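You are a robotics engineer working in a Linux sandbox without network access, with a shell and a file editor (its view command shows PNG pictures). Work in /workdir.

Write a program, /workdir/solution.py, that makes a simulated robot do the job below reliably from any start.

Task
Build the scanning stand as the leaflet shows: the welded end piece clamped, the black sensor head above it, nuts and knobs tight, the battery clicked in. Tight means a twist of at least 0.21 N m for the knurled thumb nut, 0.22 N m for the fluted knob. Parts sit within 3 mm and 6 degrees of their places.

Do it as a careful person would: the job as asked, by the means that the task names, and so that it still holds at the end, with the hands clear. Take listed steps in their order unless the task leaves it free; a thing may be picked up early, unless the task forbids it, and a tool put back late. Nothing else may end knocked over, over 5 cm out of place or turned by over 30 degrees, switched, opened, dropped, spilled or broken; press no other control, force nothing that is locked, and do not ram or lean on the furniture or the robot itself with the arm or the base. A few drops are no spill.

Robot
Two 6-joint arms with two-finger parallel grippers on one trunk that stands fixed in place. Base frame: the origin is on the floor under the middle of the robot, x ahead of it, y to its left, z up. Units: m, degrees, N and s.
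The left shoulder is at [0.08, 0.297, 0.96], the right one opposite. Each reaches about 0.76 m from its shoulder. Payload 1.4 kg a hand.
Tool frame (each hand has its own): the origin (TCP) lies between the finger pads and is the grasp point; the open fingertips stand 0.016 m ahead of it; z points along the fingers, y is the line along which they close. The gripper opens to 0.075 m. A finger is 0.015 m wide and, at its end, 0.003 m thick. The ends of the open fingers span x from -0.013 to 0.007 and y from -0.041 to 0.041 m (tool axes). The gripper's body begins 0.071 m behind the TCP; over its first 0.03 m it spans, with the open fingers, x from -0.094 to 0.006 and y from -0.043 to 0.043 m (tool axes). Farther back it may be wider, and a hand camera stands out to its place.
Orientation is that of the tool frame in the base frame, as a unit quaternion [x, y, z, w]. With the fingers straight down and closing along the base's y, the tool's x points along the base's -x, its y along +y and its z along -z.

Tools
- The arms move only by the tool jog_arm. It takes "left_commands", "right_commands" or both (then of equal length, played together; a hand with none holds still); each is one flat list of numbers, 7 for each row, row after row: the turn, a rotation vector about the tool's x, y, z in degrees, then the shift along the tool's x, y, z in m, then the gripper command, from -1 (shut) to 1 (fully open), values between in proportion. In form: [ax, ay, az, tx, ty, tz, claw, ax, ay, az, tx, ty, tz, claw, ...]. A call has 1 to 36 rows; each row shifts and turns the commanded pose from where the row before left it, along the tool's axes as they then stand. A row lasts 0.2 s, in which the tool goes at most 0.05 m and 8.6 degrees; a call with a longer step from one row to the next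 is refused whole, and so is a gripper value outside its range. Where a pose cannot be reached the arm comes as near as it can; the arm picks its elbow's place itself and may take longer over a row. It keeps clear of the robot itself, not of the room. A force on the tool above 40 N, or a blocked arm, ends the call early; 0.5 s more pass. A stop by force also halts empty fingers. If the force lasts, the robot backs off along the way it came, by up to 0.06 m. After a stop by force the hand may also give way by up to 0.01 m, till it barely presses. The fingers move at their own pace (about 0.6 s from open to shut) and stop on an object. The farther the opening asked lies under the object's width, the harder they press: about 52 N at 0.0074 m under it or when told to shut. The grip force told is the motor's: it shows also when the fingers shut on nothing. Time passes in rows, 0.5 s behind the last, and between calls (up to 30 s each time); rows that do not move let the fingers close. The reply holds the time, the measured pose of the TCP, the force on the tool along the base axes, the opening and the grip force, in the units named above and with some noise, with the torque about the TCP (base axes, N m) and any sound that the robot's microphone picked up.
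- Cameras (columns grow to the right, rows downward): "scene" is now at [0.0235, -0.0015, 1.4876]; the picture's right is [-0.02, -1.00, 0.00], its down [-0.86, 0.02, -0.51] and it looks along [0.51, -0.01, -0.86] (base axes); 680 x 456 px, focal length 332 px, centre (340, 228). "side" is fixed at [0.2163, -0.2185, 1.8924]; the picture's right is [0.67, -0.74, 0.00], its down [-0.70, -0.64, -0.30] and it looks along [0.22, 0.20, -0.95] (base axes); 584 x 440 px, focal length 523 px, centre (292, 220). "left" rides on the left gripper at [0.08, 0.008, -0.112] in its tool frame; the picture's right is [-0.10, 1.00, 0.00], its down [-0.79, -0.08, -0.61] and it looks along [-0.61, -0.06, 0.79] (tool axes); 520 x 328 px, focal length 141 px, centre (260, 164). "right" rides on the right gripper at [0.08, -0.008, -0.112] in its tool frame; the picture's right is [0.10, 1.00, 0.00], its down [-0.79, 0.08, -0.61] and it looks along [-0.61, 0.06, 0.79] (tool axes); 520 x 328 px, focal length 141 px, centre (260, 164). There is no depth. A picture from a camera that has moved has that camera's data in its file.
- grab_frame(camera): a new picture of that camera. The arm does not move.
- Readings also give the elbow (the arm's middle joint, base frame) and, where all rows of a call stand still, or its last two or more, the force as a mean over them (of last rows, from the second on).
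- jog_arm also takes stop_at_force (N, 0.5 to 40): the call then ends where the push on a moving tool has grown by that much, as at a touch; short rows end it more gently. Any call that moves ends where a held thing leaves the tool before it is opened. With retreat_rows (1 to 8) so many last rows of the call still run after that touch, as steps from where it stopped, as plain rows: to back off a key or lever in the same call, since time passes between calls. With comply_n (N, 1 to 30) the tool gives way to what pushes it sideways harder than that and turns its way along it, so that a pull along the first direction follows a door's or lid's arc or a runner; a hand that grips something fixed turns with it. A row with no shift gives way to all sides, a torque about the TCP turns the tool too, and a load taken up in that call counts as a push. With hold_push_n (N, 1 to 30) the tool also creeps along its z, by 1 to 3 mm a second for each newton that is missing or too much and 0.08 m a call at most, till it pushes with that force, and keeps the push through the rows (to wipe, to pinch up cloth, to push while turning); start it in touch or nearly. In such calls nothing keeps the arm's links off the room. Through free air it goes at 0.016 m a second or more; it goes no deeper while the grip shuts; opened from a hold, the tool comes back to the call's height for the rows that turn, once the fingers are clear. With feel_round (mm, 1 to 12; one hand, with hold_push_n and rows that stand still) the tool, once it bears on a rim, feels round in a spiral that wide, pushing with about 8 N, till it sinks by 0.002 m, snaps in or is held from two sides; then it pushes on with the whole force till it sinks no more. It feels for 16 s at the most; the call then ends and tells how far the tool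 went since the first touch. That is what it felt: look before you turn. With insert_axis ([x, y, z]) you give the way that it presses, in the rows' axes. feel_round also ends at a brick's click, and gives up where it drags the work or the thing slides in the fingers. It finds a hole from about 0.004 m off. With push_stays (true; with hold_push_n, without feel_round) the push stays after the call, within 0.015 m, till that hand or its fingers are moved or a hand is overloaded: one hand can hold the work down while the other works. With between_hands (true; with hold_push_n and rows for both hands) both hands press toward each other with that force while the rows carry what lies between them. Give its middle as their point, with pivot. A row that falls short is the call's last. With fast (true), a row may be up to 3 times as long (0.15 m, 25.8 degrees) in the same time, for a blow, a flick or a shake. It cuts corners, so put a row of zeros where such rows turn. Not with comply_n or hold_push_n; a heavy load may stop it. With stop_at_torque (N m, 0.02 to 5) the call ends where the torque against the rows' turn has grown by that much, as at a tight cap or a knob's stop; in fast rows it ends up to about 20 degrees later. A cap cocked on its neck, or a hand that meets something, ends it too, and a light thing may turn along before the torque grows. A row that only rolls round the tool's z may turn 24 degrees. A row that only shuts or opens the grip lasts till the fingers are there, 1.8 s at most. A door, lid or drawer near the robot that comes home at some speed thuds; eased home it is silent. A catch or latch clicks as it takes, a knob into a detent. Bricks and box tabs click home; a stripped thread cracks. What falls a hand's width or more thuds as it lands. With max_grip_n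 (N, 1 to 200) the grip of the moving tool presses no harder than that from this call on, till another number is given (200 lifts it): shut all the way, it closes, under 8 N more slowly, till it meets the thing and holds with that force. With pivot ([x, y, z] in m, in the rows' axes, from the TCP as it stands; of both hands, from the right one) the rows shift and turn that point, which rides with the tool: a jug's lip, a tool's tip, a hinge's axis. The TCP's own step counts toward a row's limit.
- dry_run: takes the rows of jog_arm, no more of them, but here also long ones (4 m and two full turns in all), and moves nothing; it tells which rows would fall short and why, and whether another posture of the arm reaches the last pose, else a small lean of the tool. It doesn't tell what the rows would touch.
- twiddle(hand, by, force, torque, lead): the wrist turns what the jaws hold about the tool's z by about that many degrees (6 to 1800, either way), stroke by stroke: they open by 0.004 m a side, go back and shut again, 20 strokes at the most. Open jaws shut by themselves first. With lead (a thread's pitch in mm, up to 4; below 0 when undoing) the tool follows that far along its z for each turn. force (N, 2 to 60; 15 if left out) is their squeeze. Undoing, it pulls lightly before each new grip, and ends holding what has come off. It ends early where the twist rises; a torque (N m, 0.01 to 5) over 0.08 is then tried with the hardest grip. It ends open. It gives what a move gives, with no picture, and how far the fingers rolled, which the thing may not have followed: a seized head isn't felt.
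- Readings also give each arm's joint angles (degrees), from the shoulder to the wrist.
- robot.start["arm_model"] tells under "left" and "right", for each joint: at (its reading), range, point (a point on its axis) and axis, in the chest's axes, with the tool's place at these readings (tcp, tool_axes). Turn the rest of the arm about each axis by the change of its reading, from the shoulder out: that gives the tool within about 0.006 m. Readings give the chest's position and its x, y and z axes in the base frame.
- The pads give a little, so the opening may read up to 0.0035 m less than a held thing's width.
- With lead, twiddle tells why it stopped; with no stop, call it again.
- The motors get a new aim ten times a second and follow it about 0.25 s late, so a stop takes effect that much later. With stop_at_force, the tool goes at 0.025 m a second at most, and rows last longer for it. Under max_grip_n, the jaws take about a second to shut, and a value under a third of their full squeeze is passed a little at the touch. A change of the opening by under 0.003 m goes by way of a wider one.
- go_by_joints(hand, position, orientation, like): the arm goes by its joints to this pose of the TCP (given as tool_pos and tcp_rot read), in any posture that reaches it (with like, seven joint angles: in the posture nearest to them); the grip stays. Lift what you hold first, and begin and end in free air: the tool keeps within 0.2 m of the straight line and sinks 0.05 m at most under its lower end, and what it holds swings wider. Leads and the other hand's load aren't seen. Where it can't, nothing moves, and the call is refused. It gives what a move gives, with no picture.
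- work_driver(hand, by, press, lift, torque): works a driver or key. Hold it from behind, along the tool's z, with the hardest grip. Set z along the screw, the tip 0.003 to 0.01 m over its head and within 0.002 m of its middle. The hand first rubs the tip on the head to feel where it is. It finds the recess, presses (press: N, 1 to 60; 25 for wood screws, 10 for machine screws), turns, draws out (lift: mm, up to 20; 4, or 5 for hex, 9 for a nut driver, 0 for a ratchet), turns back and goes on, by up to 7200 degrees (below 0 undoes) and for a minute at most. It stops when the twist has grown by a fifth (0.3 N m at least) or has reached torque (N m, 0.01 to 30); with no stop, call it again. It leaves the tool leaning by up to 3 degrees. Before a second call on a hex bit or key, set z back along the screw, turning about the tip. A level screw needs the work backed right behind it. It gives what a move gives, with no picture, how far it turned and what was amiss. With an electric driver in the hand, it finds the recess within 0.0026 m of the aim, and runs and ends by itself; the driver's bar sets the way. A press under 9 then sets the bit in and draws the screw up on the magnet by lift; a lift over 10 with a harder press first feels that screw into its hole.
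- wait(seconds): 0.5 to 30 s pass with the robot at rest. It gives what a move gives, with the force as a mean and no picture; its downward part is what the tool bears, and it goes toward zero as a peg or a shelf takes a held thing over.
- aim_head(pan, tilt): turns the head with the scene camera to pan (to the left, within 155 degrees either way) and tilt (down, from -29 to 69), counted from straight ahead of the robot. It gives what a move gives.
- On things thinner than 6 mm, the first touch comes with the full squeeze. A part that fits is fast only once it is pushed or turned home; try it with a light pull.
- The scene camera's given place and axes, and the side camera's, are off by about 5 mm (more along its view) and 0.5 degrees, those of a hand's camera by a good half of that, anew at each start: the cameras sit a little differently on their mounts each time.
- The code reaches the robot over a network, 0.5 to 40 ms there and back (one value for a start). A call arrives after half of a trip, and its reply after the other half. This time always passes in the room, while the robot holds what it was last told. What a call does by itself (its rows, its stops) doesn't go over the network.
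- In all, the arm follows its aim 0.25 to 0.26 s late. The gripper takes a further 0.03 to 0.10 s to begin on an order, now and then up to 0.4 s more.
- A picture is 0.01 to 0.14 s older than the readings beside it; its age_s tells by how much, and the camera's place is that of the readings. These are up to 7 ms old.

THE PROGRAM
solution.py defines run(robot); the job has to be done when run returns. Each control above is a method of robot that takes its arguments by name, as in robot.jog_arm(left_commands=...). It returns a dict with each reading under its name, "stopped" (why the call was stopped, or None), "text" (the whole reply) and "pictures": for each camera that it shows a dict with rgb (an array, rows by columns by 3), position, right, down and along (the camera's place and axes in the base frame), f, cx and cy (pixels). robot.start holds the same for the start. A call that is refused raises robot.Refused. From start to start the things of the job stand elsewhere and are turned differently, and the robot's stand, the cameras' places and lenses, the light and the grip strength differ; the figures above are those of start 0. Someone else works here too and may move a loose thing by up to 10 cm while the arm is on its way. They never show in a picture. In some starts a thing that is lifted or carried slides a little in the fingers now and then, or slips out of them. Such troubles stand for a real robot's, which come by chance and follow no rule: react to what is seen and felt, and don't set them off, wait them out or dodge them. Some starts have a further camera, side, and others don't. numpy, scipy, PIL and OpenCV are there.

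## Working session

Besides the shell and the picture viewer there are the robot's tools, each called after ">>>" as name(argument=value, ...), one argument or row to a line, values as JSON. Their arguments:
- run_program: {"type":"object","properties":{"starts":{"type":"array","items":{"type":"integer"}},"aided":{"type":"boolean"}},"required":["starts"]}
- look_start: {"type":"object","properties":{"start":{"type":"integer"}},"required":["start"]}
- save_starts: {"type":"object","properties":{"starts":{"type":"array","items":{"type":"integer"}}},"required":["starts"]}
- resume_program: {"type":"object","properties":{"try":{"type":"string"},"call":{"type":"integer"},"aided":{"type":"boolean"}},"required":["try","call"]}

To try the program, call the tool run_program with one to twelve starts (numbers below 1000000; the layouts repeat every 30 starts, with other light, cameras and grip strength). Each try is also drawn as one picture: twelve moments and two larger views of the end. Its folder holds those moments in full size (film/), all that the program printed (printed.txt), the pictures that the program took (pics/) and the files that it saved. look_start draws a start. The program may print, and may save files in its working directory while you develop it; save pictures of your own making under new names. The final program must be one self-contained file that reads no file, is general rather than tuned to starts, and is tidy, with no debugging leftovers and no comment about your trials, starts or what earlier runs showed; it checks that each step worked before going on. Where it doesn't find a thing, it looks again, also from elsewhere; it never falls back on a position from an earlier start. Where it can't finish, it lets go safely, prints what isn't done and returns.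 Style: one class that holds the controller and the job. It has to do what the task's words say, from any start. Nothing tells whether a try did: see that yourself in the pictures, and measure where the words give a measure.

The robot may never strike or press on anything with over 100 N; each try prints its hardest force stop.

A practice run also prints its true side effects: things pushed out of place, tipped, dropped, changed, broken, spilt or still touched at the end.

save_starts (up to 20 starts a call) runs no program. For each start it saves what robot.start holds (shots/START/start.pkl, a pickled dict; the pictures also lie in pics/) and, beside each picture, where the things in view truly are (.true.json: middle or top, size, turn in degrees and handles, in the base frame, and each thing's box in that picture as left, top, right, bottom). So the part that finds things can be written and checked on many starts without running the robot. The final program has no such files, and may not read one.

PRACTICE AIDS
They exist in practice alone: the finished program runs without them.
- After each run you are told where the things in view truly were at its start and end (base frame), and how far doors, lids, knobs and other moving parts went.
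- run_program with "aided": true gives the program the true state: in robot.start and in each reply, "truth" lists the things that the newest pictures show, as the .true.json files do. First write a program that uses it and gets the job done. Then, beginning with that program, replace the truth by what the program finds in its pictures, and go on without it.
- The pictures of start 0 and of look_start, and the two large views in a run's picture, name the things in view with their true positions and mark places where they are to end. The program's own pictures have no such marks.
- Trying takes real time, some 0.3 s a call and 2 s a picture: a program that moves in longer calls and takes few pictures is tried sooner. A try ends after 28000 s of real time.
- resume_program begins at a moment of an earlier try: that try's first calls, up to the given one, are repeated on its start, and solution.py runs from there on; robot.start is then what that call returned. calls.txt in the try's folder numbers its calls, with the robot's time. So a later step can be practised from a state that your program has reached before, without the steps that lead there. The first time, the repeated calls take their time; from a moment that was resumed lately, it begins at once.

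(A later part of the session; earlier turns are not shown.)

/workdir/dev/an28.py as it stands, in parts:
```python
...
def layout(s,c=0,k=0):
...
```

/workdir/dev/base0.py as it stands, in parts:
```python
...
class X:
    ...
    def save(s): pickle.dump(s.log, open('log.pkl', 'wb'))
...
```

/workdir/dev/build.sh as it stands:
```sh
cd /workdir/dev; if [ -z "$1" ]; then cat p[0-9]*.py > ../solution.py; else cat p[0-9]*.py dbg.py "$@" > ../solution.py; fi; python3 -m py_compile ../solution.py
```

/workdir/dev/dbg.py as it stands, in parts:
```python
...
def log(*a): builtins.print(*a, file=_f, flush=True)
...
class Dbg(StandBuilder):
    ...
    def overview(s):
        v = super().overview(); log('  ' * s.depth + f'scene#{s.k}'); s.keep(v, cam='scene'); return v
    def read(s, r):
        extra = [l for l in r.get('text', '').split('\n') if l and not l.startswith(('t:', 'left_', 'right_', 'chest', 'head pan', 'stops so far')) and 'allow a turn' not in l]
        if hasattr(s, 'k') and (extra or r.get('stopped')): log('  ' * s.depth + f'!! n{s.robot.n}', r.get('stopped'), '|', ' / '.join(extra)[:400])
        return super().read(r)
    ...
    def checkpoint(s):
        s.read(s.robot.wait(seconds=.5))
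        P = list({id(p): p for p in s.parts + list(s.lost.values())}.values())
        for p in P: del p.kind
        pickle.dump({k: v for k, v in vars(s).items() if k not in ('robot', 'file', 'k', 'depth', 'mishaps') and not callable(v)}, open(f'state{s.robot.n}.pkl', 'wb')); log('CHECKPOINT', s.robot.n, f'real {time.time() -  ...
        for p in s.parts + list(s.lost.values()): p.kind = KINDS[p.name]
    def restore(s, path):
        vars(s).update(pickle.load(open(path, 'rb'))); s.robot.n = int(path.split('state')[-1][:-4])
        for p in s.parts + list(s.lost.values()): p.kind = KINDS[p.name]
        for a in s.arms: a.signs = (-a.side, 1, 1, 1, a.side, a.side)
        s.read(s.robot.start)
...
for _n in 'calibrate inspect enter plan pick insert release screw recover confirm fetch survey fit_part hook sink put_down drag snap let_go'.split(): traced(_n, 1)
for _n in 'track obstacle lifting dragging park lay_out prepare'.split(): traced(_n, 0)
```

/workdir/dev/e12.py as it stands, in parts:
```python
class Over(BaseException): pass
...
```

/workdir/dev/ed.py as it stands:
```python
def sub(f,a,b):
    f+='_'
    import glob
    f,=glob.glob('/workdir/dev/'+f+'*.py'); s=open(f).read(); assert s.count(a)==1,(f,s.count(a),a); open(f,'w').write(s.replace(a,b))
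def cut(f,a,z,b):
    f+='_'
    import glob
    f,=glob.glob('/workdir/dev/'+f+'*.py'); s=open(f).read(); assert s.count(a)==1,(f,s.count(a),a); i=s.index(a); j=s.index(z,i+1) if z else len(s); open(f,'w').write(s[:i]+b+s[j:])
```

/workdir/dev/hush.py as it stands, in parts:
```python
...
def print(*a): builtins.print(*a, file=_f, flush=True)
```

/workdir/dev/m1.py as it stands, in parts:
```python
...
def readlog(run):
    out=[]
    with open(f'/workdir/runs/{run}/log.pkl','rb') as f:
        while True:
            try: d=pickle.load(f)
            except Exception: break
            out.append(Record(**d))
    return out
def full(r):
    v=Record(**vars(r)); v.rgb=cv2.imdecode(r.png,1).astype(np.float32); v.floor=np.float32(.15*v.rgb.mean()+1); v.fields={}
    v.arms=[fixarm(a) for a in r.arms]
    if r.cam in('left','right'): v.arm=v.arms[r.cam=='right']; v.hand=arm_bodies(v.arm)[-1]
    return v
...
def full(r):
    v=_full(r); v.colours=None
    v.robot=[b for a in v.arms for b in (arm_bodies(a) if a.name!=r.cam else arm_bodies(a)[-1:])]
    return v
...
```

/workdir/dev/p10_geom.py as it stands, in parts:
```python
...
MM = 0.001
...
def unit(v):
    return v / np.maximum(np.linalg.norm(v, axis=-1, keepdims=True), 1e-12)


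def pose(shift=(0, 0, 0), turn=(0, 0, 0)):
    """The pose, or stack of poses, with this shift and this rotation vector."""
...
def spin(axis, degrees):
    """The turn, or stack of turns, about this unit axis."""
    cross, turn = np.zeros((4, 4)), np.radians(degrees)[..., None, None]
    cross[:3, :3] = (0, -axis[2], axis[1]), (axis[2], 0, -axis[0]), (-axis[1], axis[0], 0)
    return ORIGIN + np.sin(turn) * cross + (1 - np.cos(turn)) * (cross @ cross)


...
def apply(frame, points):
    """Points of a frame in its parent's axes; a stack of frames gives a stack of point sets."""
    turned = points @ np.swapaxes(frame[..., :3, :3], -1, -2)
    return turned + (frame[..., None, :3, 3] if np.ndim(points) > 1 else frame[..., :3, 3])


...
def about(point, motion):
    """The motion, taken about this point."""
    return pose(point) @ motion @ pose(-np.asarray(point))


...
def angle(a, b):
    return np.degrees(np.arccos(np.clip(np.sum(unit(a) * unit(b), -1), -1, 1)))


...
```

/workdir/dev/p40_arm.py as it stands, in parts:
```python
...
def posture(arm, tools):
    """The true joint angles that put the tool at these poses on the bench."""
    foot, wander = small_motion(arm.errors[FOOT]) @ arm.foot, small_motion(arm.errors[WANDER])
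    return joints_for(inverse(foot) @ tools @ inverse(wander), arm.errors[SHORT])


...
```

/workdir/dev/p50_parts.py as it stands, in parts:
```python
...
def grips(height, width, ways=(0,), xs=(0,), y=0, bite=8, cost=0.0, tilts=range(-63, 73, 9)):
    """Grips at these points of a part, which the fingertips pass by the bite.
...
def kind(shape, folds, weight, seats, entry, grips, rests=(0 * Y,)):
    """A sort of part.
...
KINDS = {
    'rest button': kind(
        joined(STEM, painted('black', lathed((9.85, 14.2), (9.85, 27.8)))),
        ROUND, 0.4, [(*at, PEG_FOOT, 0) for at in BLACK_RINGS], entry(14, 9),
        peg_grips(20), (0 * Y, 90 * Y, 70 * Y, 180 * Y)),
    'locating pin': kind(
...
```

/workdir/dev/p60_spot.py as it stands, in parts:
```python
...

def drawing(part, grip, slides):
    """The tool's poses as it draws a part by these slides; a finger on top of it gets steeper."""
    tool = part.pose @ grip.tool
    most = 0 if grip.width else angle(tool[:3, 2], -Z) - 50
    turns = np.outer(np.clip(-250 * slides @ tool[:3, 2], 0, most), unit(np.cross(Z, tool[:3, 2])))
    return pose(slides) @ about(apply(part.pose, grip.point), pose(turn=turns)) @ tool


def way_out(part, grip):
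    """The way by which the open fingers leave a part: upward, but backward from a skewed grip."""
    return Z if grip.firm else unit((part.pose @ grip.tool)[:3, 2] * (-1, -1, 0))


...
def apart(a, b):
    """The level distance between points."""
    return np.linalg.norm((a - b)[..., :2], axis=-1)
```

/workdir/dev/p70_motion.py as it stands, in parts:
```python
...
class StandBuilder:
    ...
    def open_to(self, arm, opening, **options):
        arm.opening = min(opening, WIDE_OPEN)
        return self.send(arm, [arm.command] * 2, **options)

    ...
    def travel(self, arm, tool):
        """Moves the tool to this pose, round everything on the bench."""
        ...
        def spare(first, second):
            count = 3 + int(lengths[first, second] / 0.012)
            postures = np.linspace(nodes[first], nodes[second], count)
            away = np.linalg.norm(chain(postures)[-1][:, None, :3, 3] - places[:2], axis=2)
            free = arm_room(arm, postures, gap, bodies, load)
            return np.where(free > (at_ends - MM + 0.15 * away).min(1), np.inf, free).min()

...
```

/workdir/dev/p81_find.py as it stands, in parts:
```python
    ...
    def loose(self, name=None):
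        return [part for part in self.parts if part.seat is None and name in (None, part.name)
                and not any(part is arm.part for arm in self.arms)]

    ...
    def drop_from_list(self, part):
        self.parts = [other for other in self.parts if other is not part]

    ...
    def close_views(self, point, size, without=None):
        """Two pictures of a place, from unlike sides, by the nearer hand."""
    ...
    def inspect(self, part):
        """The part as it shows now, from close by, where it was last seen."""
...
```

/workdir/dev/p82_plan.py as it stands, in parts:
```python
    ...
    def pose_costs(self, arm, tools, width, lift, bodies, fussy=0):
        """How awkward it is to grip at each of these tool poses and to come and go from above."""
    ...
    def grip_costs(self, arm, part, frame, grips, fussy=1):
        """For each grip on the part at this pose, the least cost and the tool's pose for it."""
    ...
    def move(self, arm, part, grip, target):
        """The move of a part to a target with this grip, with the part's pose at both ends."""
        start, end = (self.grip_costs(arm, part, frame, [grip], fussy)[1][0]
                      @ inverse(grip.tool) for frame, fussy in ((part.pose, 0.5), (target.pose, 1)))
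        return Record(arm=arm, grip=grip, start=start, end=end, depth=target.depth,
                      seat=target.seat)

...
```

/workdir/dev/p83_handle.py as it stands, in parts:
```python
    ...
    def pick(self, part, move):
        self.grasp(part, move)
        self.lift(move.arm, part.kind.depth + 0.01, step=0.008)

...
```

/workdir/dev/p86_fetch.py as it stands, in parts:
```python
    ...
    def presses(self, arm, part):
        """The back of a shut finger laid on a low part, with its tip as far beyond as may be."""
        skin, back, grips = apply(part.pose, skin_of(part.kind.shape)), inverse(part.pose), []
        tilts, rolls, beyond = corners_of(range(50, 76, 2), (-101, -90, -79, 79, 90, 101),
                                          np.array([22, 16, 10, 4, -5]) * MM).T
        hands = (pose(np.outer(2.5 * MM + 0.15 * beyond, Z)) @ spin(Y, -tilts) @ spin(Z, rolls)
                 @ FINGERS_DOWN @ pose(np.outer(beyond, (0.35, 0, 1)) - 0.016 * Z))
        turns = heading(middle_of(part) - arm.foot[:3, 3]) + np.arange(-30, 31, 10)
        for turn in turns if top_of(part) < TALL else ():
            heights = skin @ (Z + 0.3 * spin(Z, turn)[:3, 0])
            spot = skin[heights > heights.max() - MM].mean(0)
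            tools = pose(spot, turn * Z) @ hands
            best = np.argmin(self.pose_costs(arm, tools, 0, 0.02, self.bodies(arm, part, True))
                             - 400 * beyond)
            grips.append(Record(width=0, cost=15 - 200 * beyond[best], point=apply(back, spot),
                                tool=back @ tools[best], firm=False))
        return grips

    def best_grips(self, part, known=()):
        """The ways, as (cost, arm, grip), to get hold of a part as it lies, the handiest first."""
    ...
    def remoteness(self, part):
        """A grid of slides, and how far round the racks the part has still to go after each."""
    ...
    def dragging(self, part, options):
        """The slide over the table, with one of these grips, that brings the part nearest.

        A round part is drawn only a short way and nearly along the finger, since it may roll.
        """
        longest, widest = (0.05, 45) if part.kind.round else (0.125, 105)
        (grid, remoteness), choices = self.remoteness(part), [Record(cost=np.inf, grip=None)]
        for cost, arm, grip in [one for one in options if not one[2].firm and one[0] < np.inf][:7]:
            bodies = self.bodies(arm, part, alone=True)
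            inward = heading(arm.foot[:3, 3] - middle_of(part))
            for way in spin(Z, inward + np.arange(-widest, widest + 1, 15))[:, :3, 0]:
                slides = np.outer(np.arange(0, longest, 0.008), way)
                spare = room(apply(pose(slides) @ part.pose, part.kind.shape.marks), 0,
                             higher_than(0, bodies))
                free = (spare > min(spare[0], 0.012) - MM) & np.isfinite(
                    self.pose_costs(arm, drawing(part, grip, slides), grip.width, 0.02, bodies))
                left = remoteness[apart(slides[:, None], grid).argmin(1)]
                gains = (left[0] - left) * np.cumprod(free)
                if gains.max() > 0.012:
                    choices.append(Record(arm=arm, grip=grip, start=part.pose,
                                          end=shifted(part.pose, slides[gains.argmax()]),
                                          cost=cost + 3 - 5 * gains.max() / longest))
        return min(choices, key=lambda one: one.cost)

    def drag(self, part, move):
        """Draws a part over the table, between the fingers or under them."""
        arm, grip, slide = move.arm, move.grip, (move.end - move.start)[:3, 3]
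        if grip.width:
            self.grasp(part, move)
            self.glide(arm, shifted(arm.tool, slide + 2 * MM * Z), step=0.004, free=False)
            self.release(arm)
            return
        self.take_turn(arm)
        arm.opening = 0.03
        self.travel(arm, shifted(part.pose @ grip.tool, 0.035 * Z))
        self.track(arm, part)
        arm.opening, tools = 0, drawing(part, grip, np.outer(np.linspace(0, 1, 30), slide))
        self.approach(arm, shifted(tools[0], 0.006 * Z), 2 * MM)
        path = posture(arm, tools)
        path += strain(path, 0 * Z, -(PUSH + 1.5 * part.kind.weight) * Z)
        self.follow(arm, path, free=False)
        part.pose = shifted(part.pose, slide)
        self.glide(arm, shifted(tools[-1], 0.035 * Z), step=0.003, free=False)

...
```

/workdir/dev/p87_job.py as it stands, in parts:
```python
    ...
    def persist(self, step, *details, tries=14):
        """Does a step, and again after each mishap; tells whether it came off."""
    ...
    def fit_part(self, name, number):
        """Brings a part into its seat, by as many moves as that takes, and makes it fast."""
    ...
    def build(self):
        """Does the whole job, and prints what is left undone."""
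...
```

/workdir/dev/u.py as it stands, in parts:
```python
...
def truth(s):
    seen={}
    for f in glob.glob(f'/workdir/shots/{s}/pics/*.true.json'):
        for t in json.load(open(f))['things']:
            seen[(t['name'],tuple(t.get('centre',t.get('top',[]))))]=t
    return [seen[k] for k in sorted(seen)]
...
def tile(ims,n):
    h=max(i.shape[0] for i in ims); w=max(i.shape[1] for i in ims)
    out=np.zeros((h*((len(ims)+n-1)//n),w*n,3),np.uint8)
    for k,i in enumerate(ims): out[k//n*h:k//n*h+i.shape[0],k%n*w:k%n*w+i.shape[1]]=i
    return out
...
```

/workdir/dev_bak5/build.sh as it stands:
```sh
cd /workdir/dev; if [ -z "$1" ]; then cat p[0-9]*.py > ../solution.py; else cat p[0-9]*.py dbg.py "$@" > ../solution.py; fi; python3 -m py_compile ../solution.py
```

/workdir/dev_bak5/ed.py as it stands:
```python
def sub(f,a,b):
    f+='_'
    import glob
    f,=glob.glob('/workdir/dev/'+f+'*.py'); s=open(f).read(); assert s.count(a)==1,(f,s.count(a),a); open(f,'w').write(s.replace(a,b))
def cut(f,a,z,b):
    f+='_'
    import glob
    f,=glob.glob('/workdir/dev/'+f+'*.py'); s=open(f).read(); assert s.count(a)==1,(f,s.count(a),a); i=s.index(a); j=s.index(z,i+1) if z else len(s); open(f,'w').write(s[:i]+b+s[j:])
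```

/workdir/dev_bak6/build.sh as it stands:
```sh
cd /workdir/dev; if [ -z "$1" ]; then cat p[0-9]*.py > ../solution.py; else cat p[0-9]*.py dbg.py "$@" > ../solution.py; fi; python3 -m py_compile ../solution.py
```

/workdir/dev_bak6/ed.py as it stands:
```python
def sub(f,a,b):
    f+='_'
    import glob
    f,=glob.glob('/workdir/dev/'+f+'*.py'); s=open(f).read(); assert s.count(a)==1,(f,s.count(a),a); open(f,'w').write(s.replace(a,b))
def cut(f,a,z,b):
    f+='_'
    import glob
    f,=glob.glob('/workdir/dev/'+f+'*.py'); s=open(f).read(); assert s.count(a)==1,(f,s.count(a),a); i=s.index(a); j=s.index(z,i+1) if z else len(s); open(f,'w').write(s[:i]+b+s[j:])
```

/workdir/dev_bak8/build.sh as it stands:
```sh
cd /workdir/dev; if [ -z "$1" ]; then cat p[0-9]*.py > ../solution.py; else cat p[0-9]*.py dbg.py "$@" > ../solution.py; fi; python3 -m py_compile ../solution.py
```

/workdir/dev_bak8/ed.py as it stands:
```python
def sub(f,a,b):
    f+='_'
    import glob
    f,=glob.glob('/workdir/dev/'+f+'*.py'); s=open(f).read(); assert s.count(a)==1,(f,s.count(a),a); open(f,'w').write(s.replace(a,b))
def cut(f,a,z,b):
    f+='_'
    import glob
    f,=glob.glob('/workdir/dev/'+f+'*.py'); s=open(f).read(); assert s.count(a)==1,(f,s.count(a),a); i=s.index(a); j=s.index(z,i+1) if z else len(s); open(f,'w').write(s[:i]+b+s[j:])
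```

```bash
cd /workdir/dev; export OMP_NUM_THREADS=1; cat > /tmp/e.py <<'E'
from ed import *
sub('p86','[22, 16, 10, 4, -5]','[22, 16, 10, 4, -4, -12]')
E
PYTHONPATH=. python3 /tmp/e.py; cat > an69.py <<'E'
from an28 import *
for s in (layout(75,0,.003),):
    part=max(s.loose('knurled thumb nut'),key=lambda p:p.pose[0,3]); s.parts=[part]
    o=s.best_grips(part); grid,rem=s.remoteness(part)
    print([(round(float(c),1),g.firm,round(float(g.cost),1)) for c,a,g in o[:9]])
    arm=s.arms[0]
    for grip in s.presses(arm,part):
        bodies=s.bodies(arm,part,True); out=[]
        for turn in range(135,226,15):
            slides=np.outer(np.arange(0,.05,.008),spin(Z,turn)[:3,0])
            pc=s.pose_costs(arm,drawing(part,grip,slides),0,.02,bodies); left = rem[apart(slides[:, None], grid).argmin(1)]
            out.append(''.join('01'[int(x)] for x in np.isfinite(pc))+':%d'%((left[0]-left[-1])*1e3))
        print(round(grip.cost,1),posture(arm,part.pose@grip.tool).round().tolist(),*out)
E
python3 an69.py
```

```text
[(16.8, False, 13.0), (17.4, False, 14.2), (19.3, False, 17.4), (19.4, False, 17.4), (inf, True, 0.0), (inf, True, 0.0), (inf, True, 0.0), (inf, True, 0.0), (inf, True, 0.0)]
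14.2 [7.0, 92.0, -56.0, -102.0, -32.0, -92.0] 1000000:28 1000000:17 1000000:31 1000000:42 1000000:50 1000000:45 1000000:48
13.0 [4.0, 93.0, -57.0, -102.0, -20.0, -98.0] 1100000:28 1100000:17 1100000:31 1100000:42 1000000:50 1000000:45 1000000:48
17.4 [11.0, 90.0, -53.0, -106.0, -16.0, 73.0] 1100000:28 1000000:17 1000001:31 1100011:42 1100001:50 1100000:45 1100000:48
17.4 [8.0, 84.0, -45.0, -100.0, -4.0, 88.0] 1100111:28 1001111:17 1001111:31 1001111:42 1001111:50 1001111:45 1100111:48
10.6 [-2.0, 95.0, -76.0, -68.0, 11.0, -91.0] 0000000:28 0000000:17 0000000:31 0000000:42 0000000:50 0000000:45 0000000:48
10.6 [-3.0, 95.0, -76.0, -66.0, 20.0, -83.0] 0000000:28 0000000:17 0000000:31 0000000:42 0000000:50 0000000:45 0000000:48
10.6 [-5.0, 95.0, -76.0, -62.0, 28.0, -75.0] 0000000:28 0000000:17 0000000:31 0000000:42 0000000:50 0000000:45 0000000:48
```

```bash
cd /workdir/dev; export OMP_NUM_THREADS=1; cat > /tmp/e.py <<'E'
from ed import *
cut('p60','def drawing(','def way_out(','''def drawing(arm, part, grip, slides):
    """The tool's poses as it draws a part by these slides.

    A finger on top of the part gets steeper as soon as the arm's reach allows.
    """
    tool = part.pose @ grip.tool
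    most = 0 if grip.width else angle(tool[:3, 2], -Z) - 50
    turns = np.outer(np.linspace(0, most, 40), unit(np.cross(Z, tool[:3, 2])))
    tools = pose(slides)[:, None] @ about(apply(part.pose, grip.point), pose(turn=turns)) @ tool
    elbows = posture(arm, tools)[..., 2]
    return tools[np.arange(len(slides)), (elbows[:, 1:] > elbows[0, 0]).sum(1)]


''')
sub('p86','''                free = (spare > min(spare[0], 0.012) - MM) & np.isfinite(
                    self.pose_costs(arm, drawing(part, grip, slides), grip.width, 0.02, bodies))
''','''                costs = self.pose_costs(arm, drawing(arm, part, grip, slides), grip.width, 0.02,
                                        bodies)
                free = (spare > min(spare[0], 0.012) - MM) & np.isfinite(costs)
''')
sub('p86','drawing(part, grip, np','drawing(arm, part, grip, np')
E
PYTHONPATH=. python3 /tmp/e.py; sed -i 's/drawing(part/drawing(arm,part/' an69.py; python3 an69.py | head -5
```

```text
[(16.8, False, 13.0), (17.4, False, 14.2), (19.3, False, 17.4), (19.4, False, 17.4), (inf, True, 0.0), (inf, True, 0.0), (inf, True, 0.0), (inf, True, 0.0), (inf, True, 0.0)]
14.2 [7.0, 92.0, -56.0, -102.0, -32.0, -92.0] 1011111:28 1111111:17 1111111:31 1111111:42 1110000:50 1100000:45 1100000:48
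13.0 [4.0, 93.0, -57.0, -102.0, -20.0, -98.0] 1110011:28 1111111:17 1111111:31 1000000:42 1000000:50 1000000:45 1000000:48
17.4 [11.0, 90.0, -53.0, -106.0, -16.0, 73.0] 1111111:28 1111111:17 1111111:31 1111111:42 1111111:50 1111111:45 1111111:48
17.4 [8.0, 84.0, -45.0, -100.0, -4.0, 88.0] 1111111:28 1111111:17 1111111:31 1111111:42 1111111:50 1111111:45 1111111:48
```

```bash
cd /workdir/dev; head -12 e13.py; cat > res.sh <<'E'
# res.sh RUN CALL NSTEPS [SECONDS]: dev build that resumes a checkpoint and does the next steps
cd /workdir/dev
python3 - "$@" <<'P'
import sys,base64,zlib,u,numpy as np
run,n,k=sys.argv[1:4]; s=int(run.split('start')[1]); cap=(sys.argv+[900])[4]
P=[t for t in u.truth(s%30) if t['name']=='square post']; B=[round(P[0]['centre'][0]-.595,2)+.482,round(min(p['centre'][1] for p in P)-.286,2),.74]
open('e14.py','w').write(f'''class Over(BaseException): pass
BENCH=np.array({B})
def run(robot):
    import base64,zlib
    open('state{n}.pkl','wb').write(zlib.decompress(base64.b64decode({base64.b64encode(zlib.compress(open(f"/workdir/runs/{run}/state{n}.pkl","rb").read()))!r})))
    s=Dbg(robot); s.restore('state{n}.pkl'); t0=robot.start['t']; fit_part=s.fit_part
    def capped(*a):
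        if s.robot.t>t0+{cap}: raise Over
        s.checkpoint(); fit_part(*a)
    steps=[(n,i) for n in KINDS for i in range(len(KINDS[n].seats)) if not any((p.name,p.seat)==(n,i) for p in s.parts)][:{k}]
    try:
        for st in steps:
            if not s.persist(capped,*st,tries=6): break
        log('END',s.robot.t)
    except Over: log('OVER',s.robot.t)
    except Exception: log(traceback.format_exc())
''')
P
sh build.sh e14.py
E
sh res.sh 036_start66 183 1
```

```text
def run(robot):
    global BENCH
    BENCH=np.array([.482,.1,.74]); s=Dbg(robot); s.restore('/workdir/runs/031_start34/state366.pkl')
    part=s.inspect(s.loose('strap clamp')[0]); arm=s.arms[0]
    grips=s.presses(arm,part); costs=s.grip_costs(arm,part,part.pose,grips,0)[0]
    move=s.dragging(part,sorted([(c,arm,g) for c,g in zip(costs,grips)],key=lambda o:o[0])); log(short(move))
    grip,slide=move.grip,(move.end-move.start)[:3,3]
    arm.opening=.03; s.travel(arm, shifted(part.pose @ grip.tool, 0.035 * Z)); s.track(arm, part)
    arm.opening, tool = 0, part.pose @ grip.tool
    s.approach(arm, shifted(tool, 0.006 * Z), 2 * MM)
    def show(w):
        s.look(arm); log(w,'tip off',(apply(arm.tool,.016*Z)-apply(tool,.016*Z))*1e3,'F',arm.force,s.true(part))
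```

>>> resume_program(
  try="036_start66",
  call=183,
  aided=true,
)

```text
start 66: the program ran to its end; ended at 323 s after 9 calls; force stops 0; side effects: none; picture: runs/037_start66/film.png
truly, at the start (base frame, m): rest button middle [0.288, 0.389, 0.754], turned -98.0 degrees; rest button middle [0.479, 0.135, 0.754], turned 153.0 degrees; rest button middle [0.776, 0.193, 0.754], turned -60.0 degrees; locating pin middle [0.277, 0.196, 0.761], turned 97.0 degrees; locating pin middle [0.607, 0.358, 0.761], turned 14.0 degrees; reference target middle [0.278, 0.24, 0.768], turned -66.0 degrees; reference target middle [0.654, 0.094, 0.768], turned 91.0 degrees; welded end piece middle [0.469, -0.487, 0.761], turned 144.0 degrees; strap clamp middle [0.333, 0.333, 0.746], turned -177.0 degrees; strap clamp middle [0.656, 0.03, 0.746], turned -84.0 degrees; square post middle [0.595, 0.25, 0.83], turned -90.0 degrees; square post middle [0.595, 0.186, 0.83], turned -90.0 degrees; sensor bridge middle [0.326, -0.1, 0.762], turned -90.0 degrees; black sensor head middle [0.463, -0.313, 0.78], turned -84.0 degrees; knurled thumb nut middle [0.279, 0.135, 0.748], turned 140.0 degrees; knurled thumb nut middle [0.651, 0.157, 0.748], turned 167.0 degrees
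truly, at the end (base frame, m): rest button middle [0.288, 0.389, 0.754], turned -98.0 degrees; rest button middle [0.509, -0.15, 0.762], turned 29.0 degrees; rest button middle [0.776, 0.193, 0.754], turned -60.0 degrees; locating pin middle [0.277, 0.196, 0.761], turned 97.0 degrees; locating pin middle [0.607, 0.358, 0.761], turned 14.0 degrees; reference target middle [0.278, 0.24, 0.768], turned -66.0 degrees; reference target middle [0.654, 0.094, 0.768], turned 91.0 degrees; welded end piece middle [0.469, -0.487, 0.761], turned 144.0 degrees; strap clamp middle [0.333, 0.333, 0.746], turned -177.0 degrees; strap clamp middle [0.656, 0.03, 0.746], turned -84.0 degrees; square post middle [0.595, 0.25, 0.83], turned -90.0 degrees; square post middle [0.595, 0.186, 0.83], turned -90.0 degrees; sensor bridge middle [0.326, -0.1, 0.762], turned -90.0 degrees; black sensor head middle [0.463, -0.313, 0.78], turned -84.0 degrees; knurled thumb nut middle [0.279, 0.135, 0.748], turned 140.0 degrees; knurled thumb nut middle [0.651, 0.157, 0.748], turned 167.0 degrees
```

```bash
cd /workdir/dev; tail -14 ../runs/037_start66/out.txt | cut -c1-200
```

```text
  File "solution.py", line 2291, in fit_part
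    self.fetch(part)
    ~~~~~~~~~~^^^^^^
  File "solution.py", line 2399, in call
    try: out = getattr(StandBuilder, name)(s, *a, **k)
               ~~~~~~~~~~~~~~~~~~~~~~~~~~~^^^^^^^^^^^^
  File "solution.py", line 2214, in fetch
    if ideal.cost < move.cost - 2 and (obstacle := self.obstacle(part, ideal, others)):
                                                   ~~~~~~~~~~~~~^^^^^^^^^^^^^^^^^^^^^
  File "solution.py", line 2399, in call
    try: out = getattr(StandBuilder, name)(s, *a, **k)
               ~~~~~~~~~~~~~~~~~~~~~~~~~~~^^^^^^^^^^^^
TypeError: StandBuilder.obstacle() takes 3 positional arguments but 4 were given
```

```bash
cd /workdir/dev; sed -i "s/'track obstacle lifting/'track lifting/" dbg.py; sh res.sh 036_start66 183 1
```

```text
(no output)
```

>>> resume_program(
  try="036_start66",
  call=183,
  aided=true,
)

```text
start 66: the program ran to its end; ended at 642 s after 170 calls; force stops 0; side effects: none; picture: runs/038_start66/film.png
truly, at the start (base frame, m): rest button middle [0.288, 0.389, 0.754], turned -98.0 degrees; rest button middle [0.479, 0.135, 0.754], turned 153.0 degrees; rest button middle [0.776, 0.193, 0.754], turned -60.0 degrees; locating pin middle [0.277, 0.196, 0.761], turned 97.0 degrees; locating pin middle [0.607, 0.358, 0.761], turned 14.0 degrees; reference target middle [0.278, 0.24, 0.768], turned -66.0 degrees; reference target middle [0.654, 0.094, 0.768], turned 91.0 degrees; welded end piece middle [0.469, -0.487, 0.761], turned 144.0 degrees; strap clamp middle [0.333, 0.333, 0.746], turned -177.0 degrees; strap clamp middle [0.656, 0.03, 0.746], turned -84.0 degrees; square post middle [0.595, 0.25, 0.83], turned -90.0 degrees; square post middle [0.595, 0.186, 0.83], turned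 -90.0 degrees; sensor bridge middle [0.326, -0.1, 0.762], turned -90.0 degrees; black sensor head middle [0.463, -0.313, 0.78], turned -84.0 degrees; knurled thumb nut middle [0.279, 0.135, 0.748], turned 140.0 degrees; knurled thumb nut middle [0.651, 0.157, 0.748], turned 167.0 degrees
truly, at the end (base frame, m): rest button middle [0.288, 0.389, 0.754], turned -98.0 degrees; rest button middle [0.509, -0.15, 0.762], turned 29.0 degrees; rest button middle [0.509, -0.05, 0.762], turned -49.0 degrees; locating pin middle [0.277, 0.196, 0.761], turned 97.0 degrees; locating pin middle [0.607, 0.358, 0.761], turned 14.0 degrees; reference target middle [0.278, 0.24, 0.768], turned -66.0 degrees; reference target middle [0.654, 0.094, 0.768], turned 91.0 degrees; welded end piece middle [0.469, -0.487, 0.761], turned 144.0 degrees; strap clamp middle [0.333, 0.333, 0.746], turned -177.0 degrees; strap clamp middle [0.656, 0.03, 0.746], turned -84.0 degrees; square post middle [0.494, 0.153, 0.826], turned -90.0 degrees; square post middle [0.451, 0.413, 0.826], turned -44.0 degrees; sensor bridge middle [0.326, -0.1, 0.762], turned -90.0 degrees; black sensor head middle [0.463, -0.313, 0.78], turned -84.0 degrees; knurled thumb nut middle [0.279, 0.135, 0.748], turned 140.0 degrees; knurled thumb nut middle [0.651, 0.157, 0.748], turned 167.0 degrees
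```

```bash
cd /workdir/dev; grep "drag n\|measured\|RAISED\|END\|OVER\|pick n\|Error" ../runs/038_start66/out.txt | sed 's/  */ /g' | cut -c1-190
```

```text
 measured rest button [ 293.9 293.3 0.6 -0.2 0.2 -178.7] 2.6 true-mine [ 0.0 -0.3 -0.5] yaw -60.0
 measured square post [112.8 350.3 4.7 0.0 -0.2 -0.7] 2.9 true-mine [ 0.4 -0.2 -1.2] yaw -90.0
 pick n198 t338 square post left grip[ -0.9 0.0 99.5 0.0 153.0 0.0] -> [ 12.3 253.6 0.0 0.0 0.0 0.0] seat None c0.2 q[-19.4 33.3 6.1 -64.4 8.4 17.8]
 measured rest button [294.5 293.0 1.3 -1.5 -0.2 177.6] 2.5 true-mine [-0.3 0.0 -1.2] yaw -60.0
 drag n224 t389 rest button left grip[-13.7 8.9 32.3 -81.3 -88.7 45.3] -> [246.8 287.7 1.3 -1.5 -0.2 177.6] seat 0 c10.6 q[ -5.4 76.5 -22.6 -119.2 -3.0 99.9]
 measured rest button [236.4 287.8 11.6 -16.2 88.2 16.3] 2.2 true-mine [ 0.6 0.3 -1.8] yaw -70.0
 measured square post [ 113.1 285.9 4.0 0.1 0.1 -179.9] 2.8 true-mine [ 0.0 0.1 -0.5] yaw -90.0
 pick n243 t447 square post left grip[ -0.9 0.0 99.5 0.0 153.0 0.0] -> [-28.9 514.1 0.0 -0.0 0.0 45.0] seat None c0.2 q[ 14.2 25.3 18.4 -66.5 13.6 28.2]
 measured rest button [237.5 287.9 9.8 -15.4 88.0 15.6] 2.5 true-mine [-0.6 0.4 -0.1] yaw -70.0
 pick n269 t499 rest button left grip[ -9.3 4.2 -2.8 6.4 41.6 -27.2] -> [132.5 80.2 9.9 64.2 64.2 -23.5] seat None c3.3 q[-25.6 69.0 -31.0 -82.7 -20.9 -22.8]
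 measured rest button [131.4 71.7 9.2 44.7 82.0 -44.4] 2.6 true-mine [ 0.1 -0.1 0.9] yaw -148.0
 pick n297 t556 rest button right grip[ 14.0 0.0 5.0 -0.0 -90.0 -0.0] -> [-53.0 8.2 31.9 -46.7 -80.9 -46.7] seat None c0.0 q[ 24.6 42.1 2.6 -44.2 0.6 -84.9]
 measured rest button [-54.3 9.8 31.7 -46.2 -80.9 -46.4] 2.8 true-mine [0.4 0.2 0.2] yaw 30.0
 pick n322 t601 rest button right grip[-11.9 0.0 30.4 0.0 126.0 0.0] -> [27.0 50.0 8.0 0.0 -0.0 30.0] seat 1 c0.0 q[ 29.6 38.3 32.4 -124.1 0.6 -0.5]
END 641.9
```

```bash
cd /workdir/dev; cat > e15.py <<'E'
BENCH=np.array([.482,.1,.74])
def run(robot):
    s=Dbg(robot); s.restore('/workdir/runs/036_start64/state871.pkl'); s.overview()
    for k in range(2): s.close_views(np.array([.068,.062,.04]),.087)
    r=np.random.default_rng(1)
    for name,at in (('fluted knob',(-.035,-.045)),('battery',(-.015,-.115)),('fluted knob',(-.03,.03)),('square post',(-.05,.16)),('black sensor head',(-.1,-.03))):
        try:
            part=s.inspect(s.loose(name)[0]); arm=min(s.arms,key=lambda a:s.grip_costs(a,part,part.pose,part.kind.grips)[0].min())
            g=part.kind.grips[s.grip_costs(arm,part,part.pose,part.kind.grips)[0].argmin()]
            m=s.move(arm,part,g,Record(pose=part.pose,depth=0,seat=None)); s.pick(part,m)
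            T=pose((*at,.09))@spin(Z,np.arange(0,360,10.))[:,None]@spin(Y,np.array([10.,20,30]))@g.tool; T=T.reshape(-1,4,4)
            s.travel(arm,T[s.pose_costs(arm,T,g.width,.01,s.bodies(arm)).argmin()]); arm.part=None; s.drop_from_list(part); s.open_to(arm,.075)
            log('DROPPED',name); s.overview()
            for k in range(2): s.close_views(np.array([*at,.04]),max(part.kind.shape.radius,.04))
        except Exception: log(traceback.format_exc())
E
sh build.sh e15.py; cat p30_vision.py | sed -n 1,175p | grep -v '^$' | grep -A3 "^def " | grep -v "^--" | cut -c1-130
```

```text
def view_of(picture):
    axes = np.stack([picture['right'], picture['down'], picture['along']], 1)
    rgb = np.asarray(picture['rgb'], np.float32)
    return Record(pose=pose(picture['position'], turn_between(np.eye(3), axes)), rgb=rgb,
def project(view, points):
    """Pixel places and depths of points."""
    local = apply(inverse(view.pose), points)
    depth = np.maximum(local[..., 2], 1e-3)
def in_picture(view, pixels, border=3):
    size = np.array(view.rgb.shape[1::-1])
    return ((pixels > border) & (pixels < size - 1 - border)).all(-1)
def ray_to_height(view, pixels, height):
    """Where the rays through these pixels meet a level plane."""
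    flat = (np.asarray(pixels, float) - view.centre) / view.focal
    rays = np.concatenate([flat, np.ones_like(flat[..., :1])], -1) @ view.pose[:3, :3].T
def sample(image, pixels, smooth=cv2.INTER_LINEAR):
    grid = pixels.reshape(-1, pixels.shape[-2], 2).astype(np.float32)
    values = cv2.remap(image, grid, None, smooth, borderMode=cv2.BORDER_REPLICATE)
    return values.reshape(pixels.shape[:-1] + image.shape[2:])
def hidden(eye, points, bodies, margin):
    """Which points lie behind one of these (shape, pose) bodies, grown by the margin."""
    out = np.zeros(len(points), bool)
    for shape, frame in bodies:
def outline(view, shape, frame, screens=(), most=300):
    """The places and tangents, in the shape's axes, of its edges that show in the view."""
    edges, eye = shape.edges, view.pose[:3, 3]
    to_eye = unit(apply(inverse(frame), eye) - edges[:, :3])
def pixels_and_normals(view, frame, places, tangents):
    pixels = project(view, apply(frame, places))[0]
    along = unit(project(view, apply(frame, places + tangents * 0.1 * MM))[0] - pixels)
    return pixels, np.stack([-along[..., 1], along[..., 0]], -1)
def edge_field(view, blur):
    """Edge strength from 0 to 1, as a vector at twice the edge's angle, blurred."""
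    if blur not in view.fields:
        smooth = np.log(cv2.GaussianBlur(view.rgb, (0, 0), 0.7) + view.floor)
def edge_support(view, frames, places, tangents, blur=0):
    """How well the outline lies on the picture's edges at each of these poses, up to 1."""
    pixels, normals = pixels_and_normals(view, frames, places, tangents)
    doubled = np.stack([normals[..., 0] ** 2 - normals[..., 1] ** 2,
def nearest_edges(view, pixels, normals, reach):
    """For each pixel, the step along its normal to the likeliest edge and that edge's weight."""
    steps = np.arange(-reach - 1, reach + 1.01, 0.5)
    line = pixels[:, None] + steps[:, None] * normals[:, None]
def fit(views, shape, frame, freedom, reaches=(4, 3, 2, 2), start=None, most=300):
    """Moves a shape onto the edges in these (view, screens) pairs.
    The columns of freedom are the motions about the shape's middle, each a shift and a rotation
    vector, by which it may be off frame at one sigma. Returns the pose, the amounts of these
def search(view, screens, shape, frame, freedom, tries=3000):
    """Like fit in one view, for a shape that may be many pixels off."""
    places, tangents = outline(view, shape, frame, screens, 200)
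    if len(places) < 20:
```

>>> resume_program(
  try="036_start64",
  call=871,
  aided=true,
)

```text
start 64: the program ran to its end; ended at 1874 s after 188 calls; force stops 0; side effects: ss knob0 is still touched; picture: runs/039_start64/film.png
truly, at the start (base frame, m): rest button middle [0.373, 0.277, 0.754], turned -63.0 degrees; rest button middle [0.269, 0.492, 0.754], turned 139.0 degrees; rest button middle [0.272, 0.115, 0.754], turned 56.0 degrees; locating pin middle [0.28, 0.232, 0.761], turned -67.0 degrees; locating pin middle [0.512, 0.561, 0.761], turned 64.0 degrees; reference target middle [0.332, 0.215, 0.768], turned -69.0 degrees; reference target middle [0.517, 0.515, 0.768], turned 101.0 degrees; welded end piece middle [0.382, -0.203, 0.761], turned 2.0 degrees; strap clamp middle [0.463, 0.475, 0.754], turned -90.0 degrees; strap clamp middle [0.673, 0.46, 0.746], turned -100.0 degrees; square post middle [0.595, 0.45, 0.83], turned -90.0 degrees; square post middle [0.595, 0.386, 0.83], turned -90.0 degrees; sensor bridge middle [0.61, 0.087, 0.748], turned 87.0 degrees; black sensor head middle [0.526, -0.181, 0.78], turned 85.0 degrees; knurled thumb nut middle [0.456, 0.338, 0.748], turned 76.0 degrees; knurled thumb nut middle [0.495, 0.406, 0.748], turned 104.0 degrees
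truly, at the end (base frame, m): rest button middle [0.509, 0.15, 0.762], turned 3.0 degrees; rest button middle [0.455, 0.1, 0.762], turned -24.0 degrees; rest button middle [0.509, 0.05, 0.762], turned 176.0 degrees; locating pin middle [0.455, 0.05, 0.768], turned 83.0 degrees; locating pin middle [0.455, 0.15, 0.768], turned -102.0 degrees; reference target middle [0.544, 0.0, 0.776], turned -173.0 degrees; reference target middle [0.42, 0.2, 0.776], turned 175.0 degrees; welded end piece middle [0.482, 0.099, 0.797], turned -90.0 degrees; strap clamp middle [0.482, 0.018, 0.775], turned -89.0 degrees; strap clamp middle [0.482, 0.18, 0.775], turned 90.0 degrees; square post middle [0.501, 0.369, 0.749], turned 160.0 degrees; square post middle [0.55, 0.162, 0.78], turned -78.0 degrees; sensor bridge middle [0.61, 0.087, 0.748], turned 86.0 degrees; black sensor head middle [0.277, 0.069, 0.766], turned 32.0 degrees; knurled thumb nut middle [0.482, 0.016, 0.797], turned 134.0 degrees; knurled thumb nut middle [0.482, 0.184, 0.797], turned 94.0 degrees
```

```bash
cd /workdir/dev; grep "DROPPED\|scene#\|RAISED\|^[A-Za-z]*Error" ../runs/039_start64/out.txt | cut -c1-100 | tr '\n' ';'; rm -f /workdir/v/*; python3 - <<'E'
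from m1 import *
L=readlog('039_start64'); ks=[k for k,l in enumerate(L) if l.cam=='scene']; ims=[]
for k in ks:
    for j in (k+1,k+2):
        if j<len(L):
            im=full(L[j]).rgb.astype(np.uint8).copy(); cv2.putText(im,str(j),(5,20),0,.6,(255,0,255),2); ims.append(im)
u.save('a',u.tile(ims,4))
E
```

```text
scene#0;DROPPED fluted knob;scene#9;DROPPED battery;scene#18;DROPPED fluted knob;scene#27;DROPPED square post;scene#36;DROPPED black sensor head;scene#45;
```

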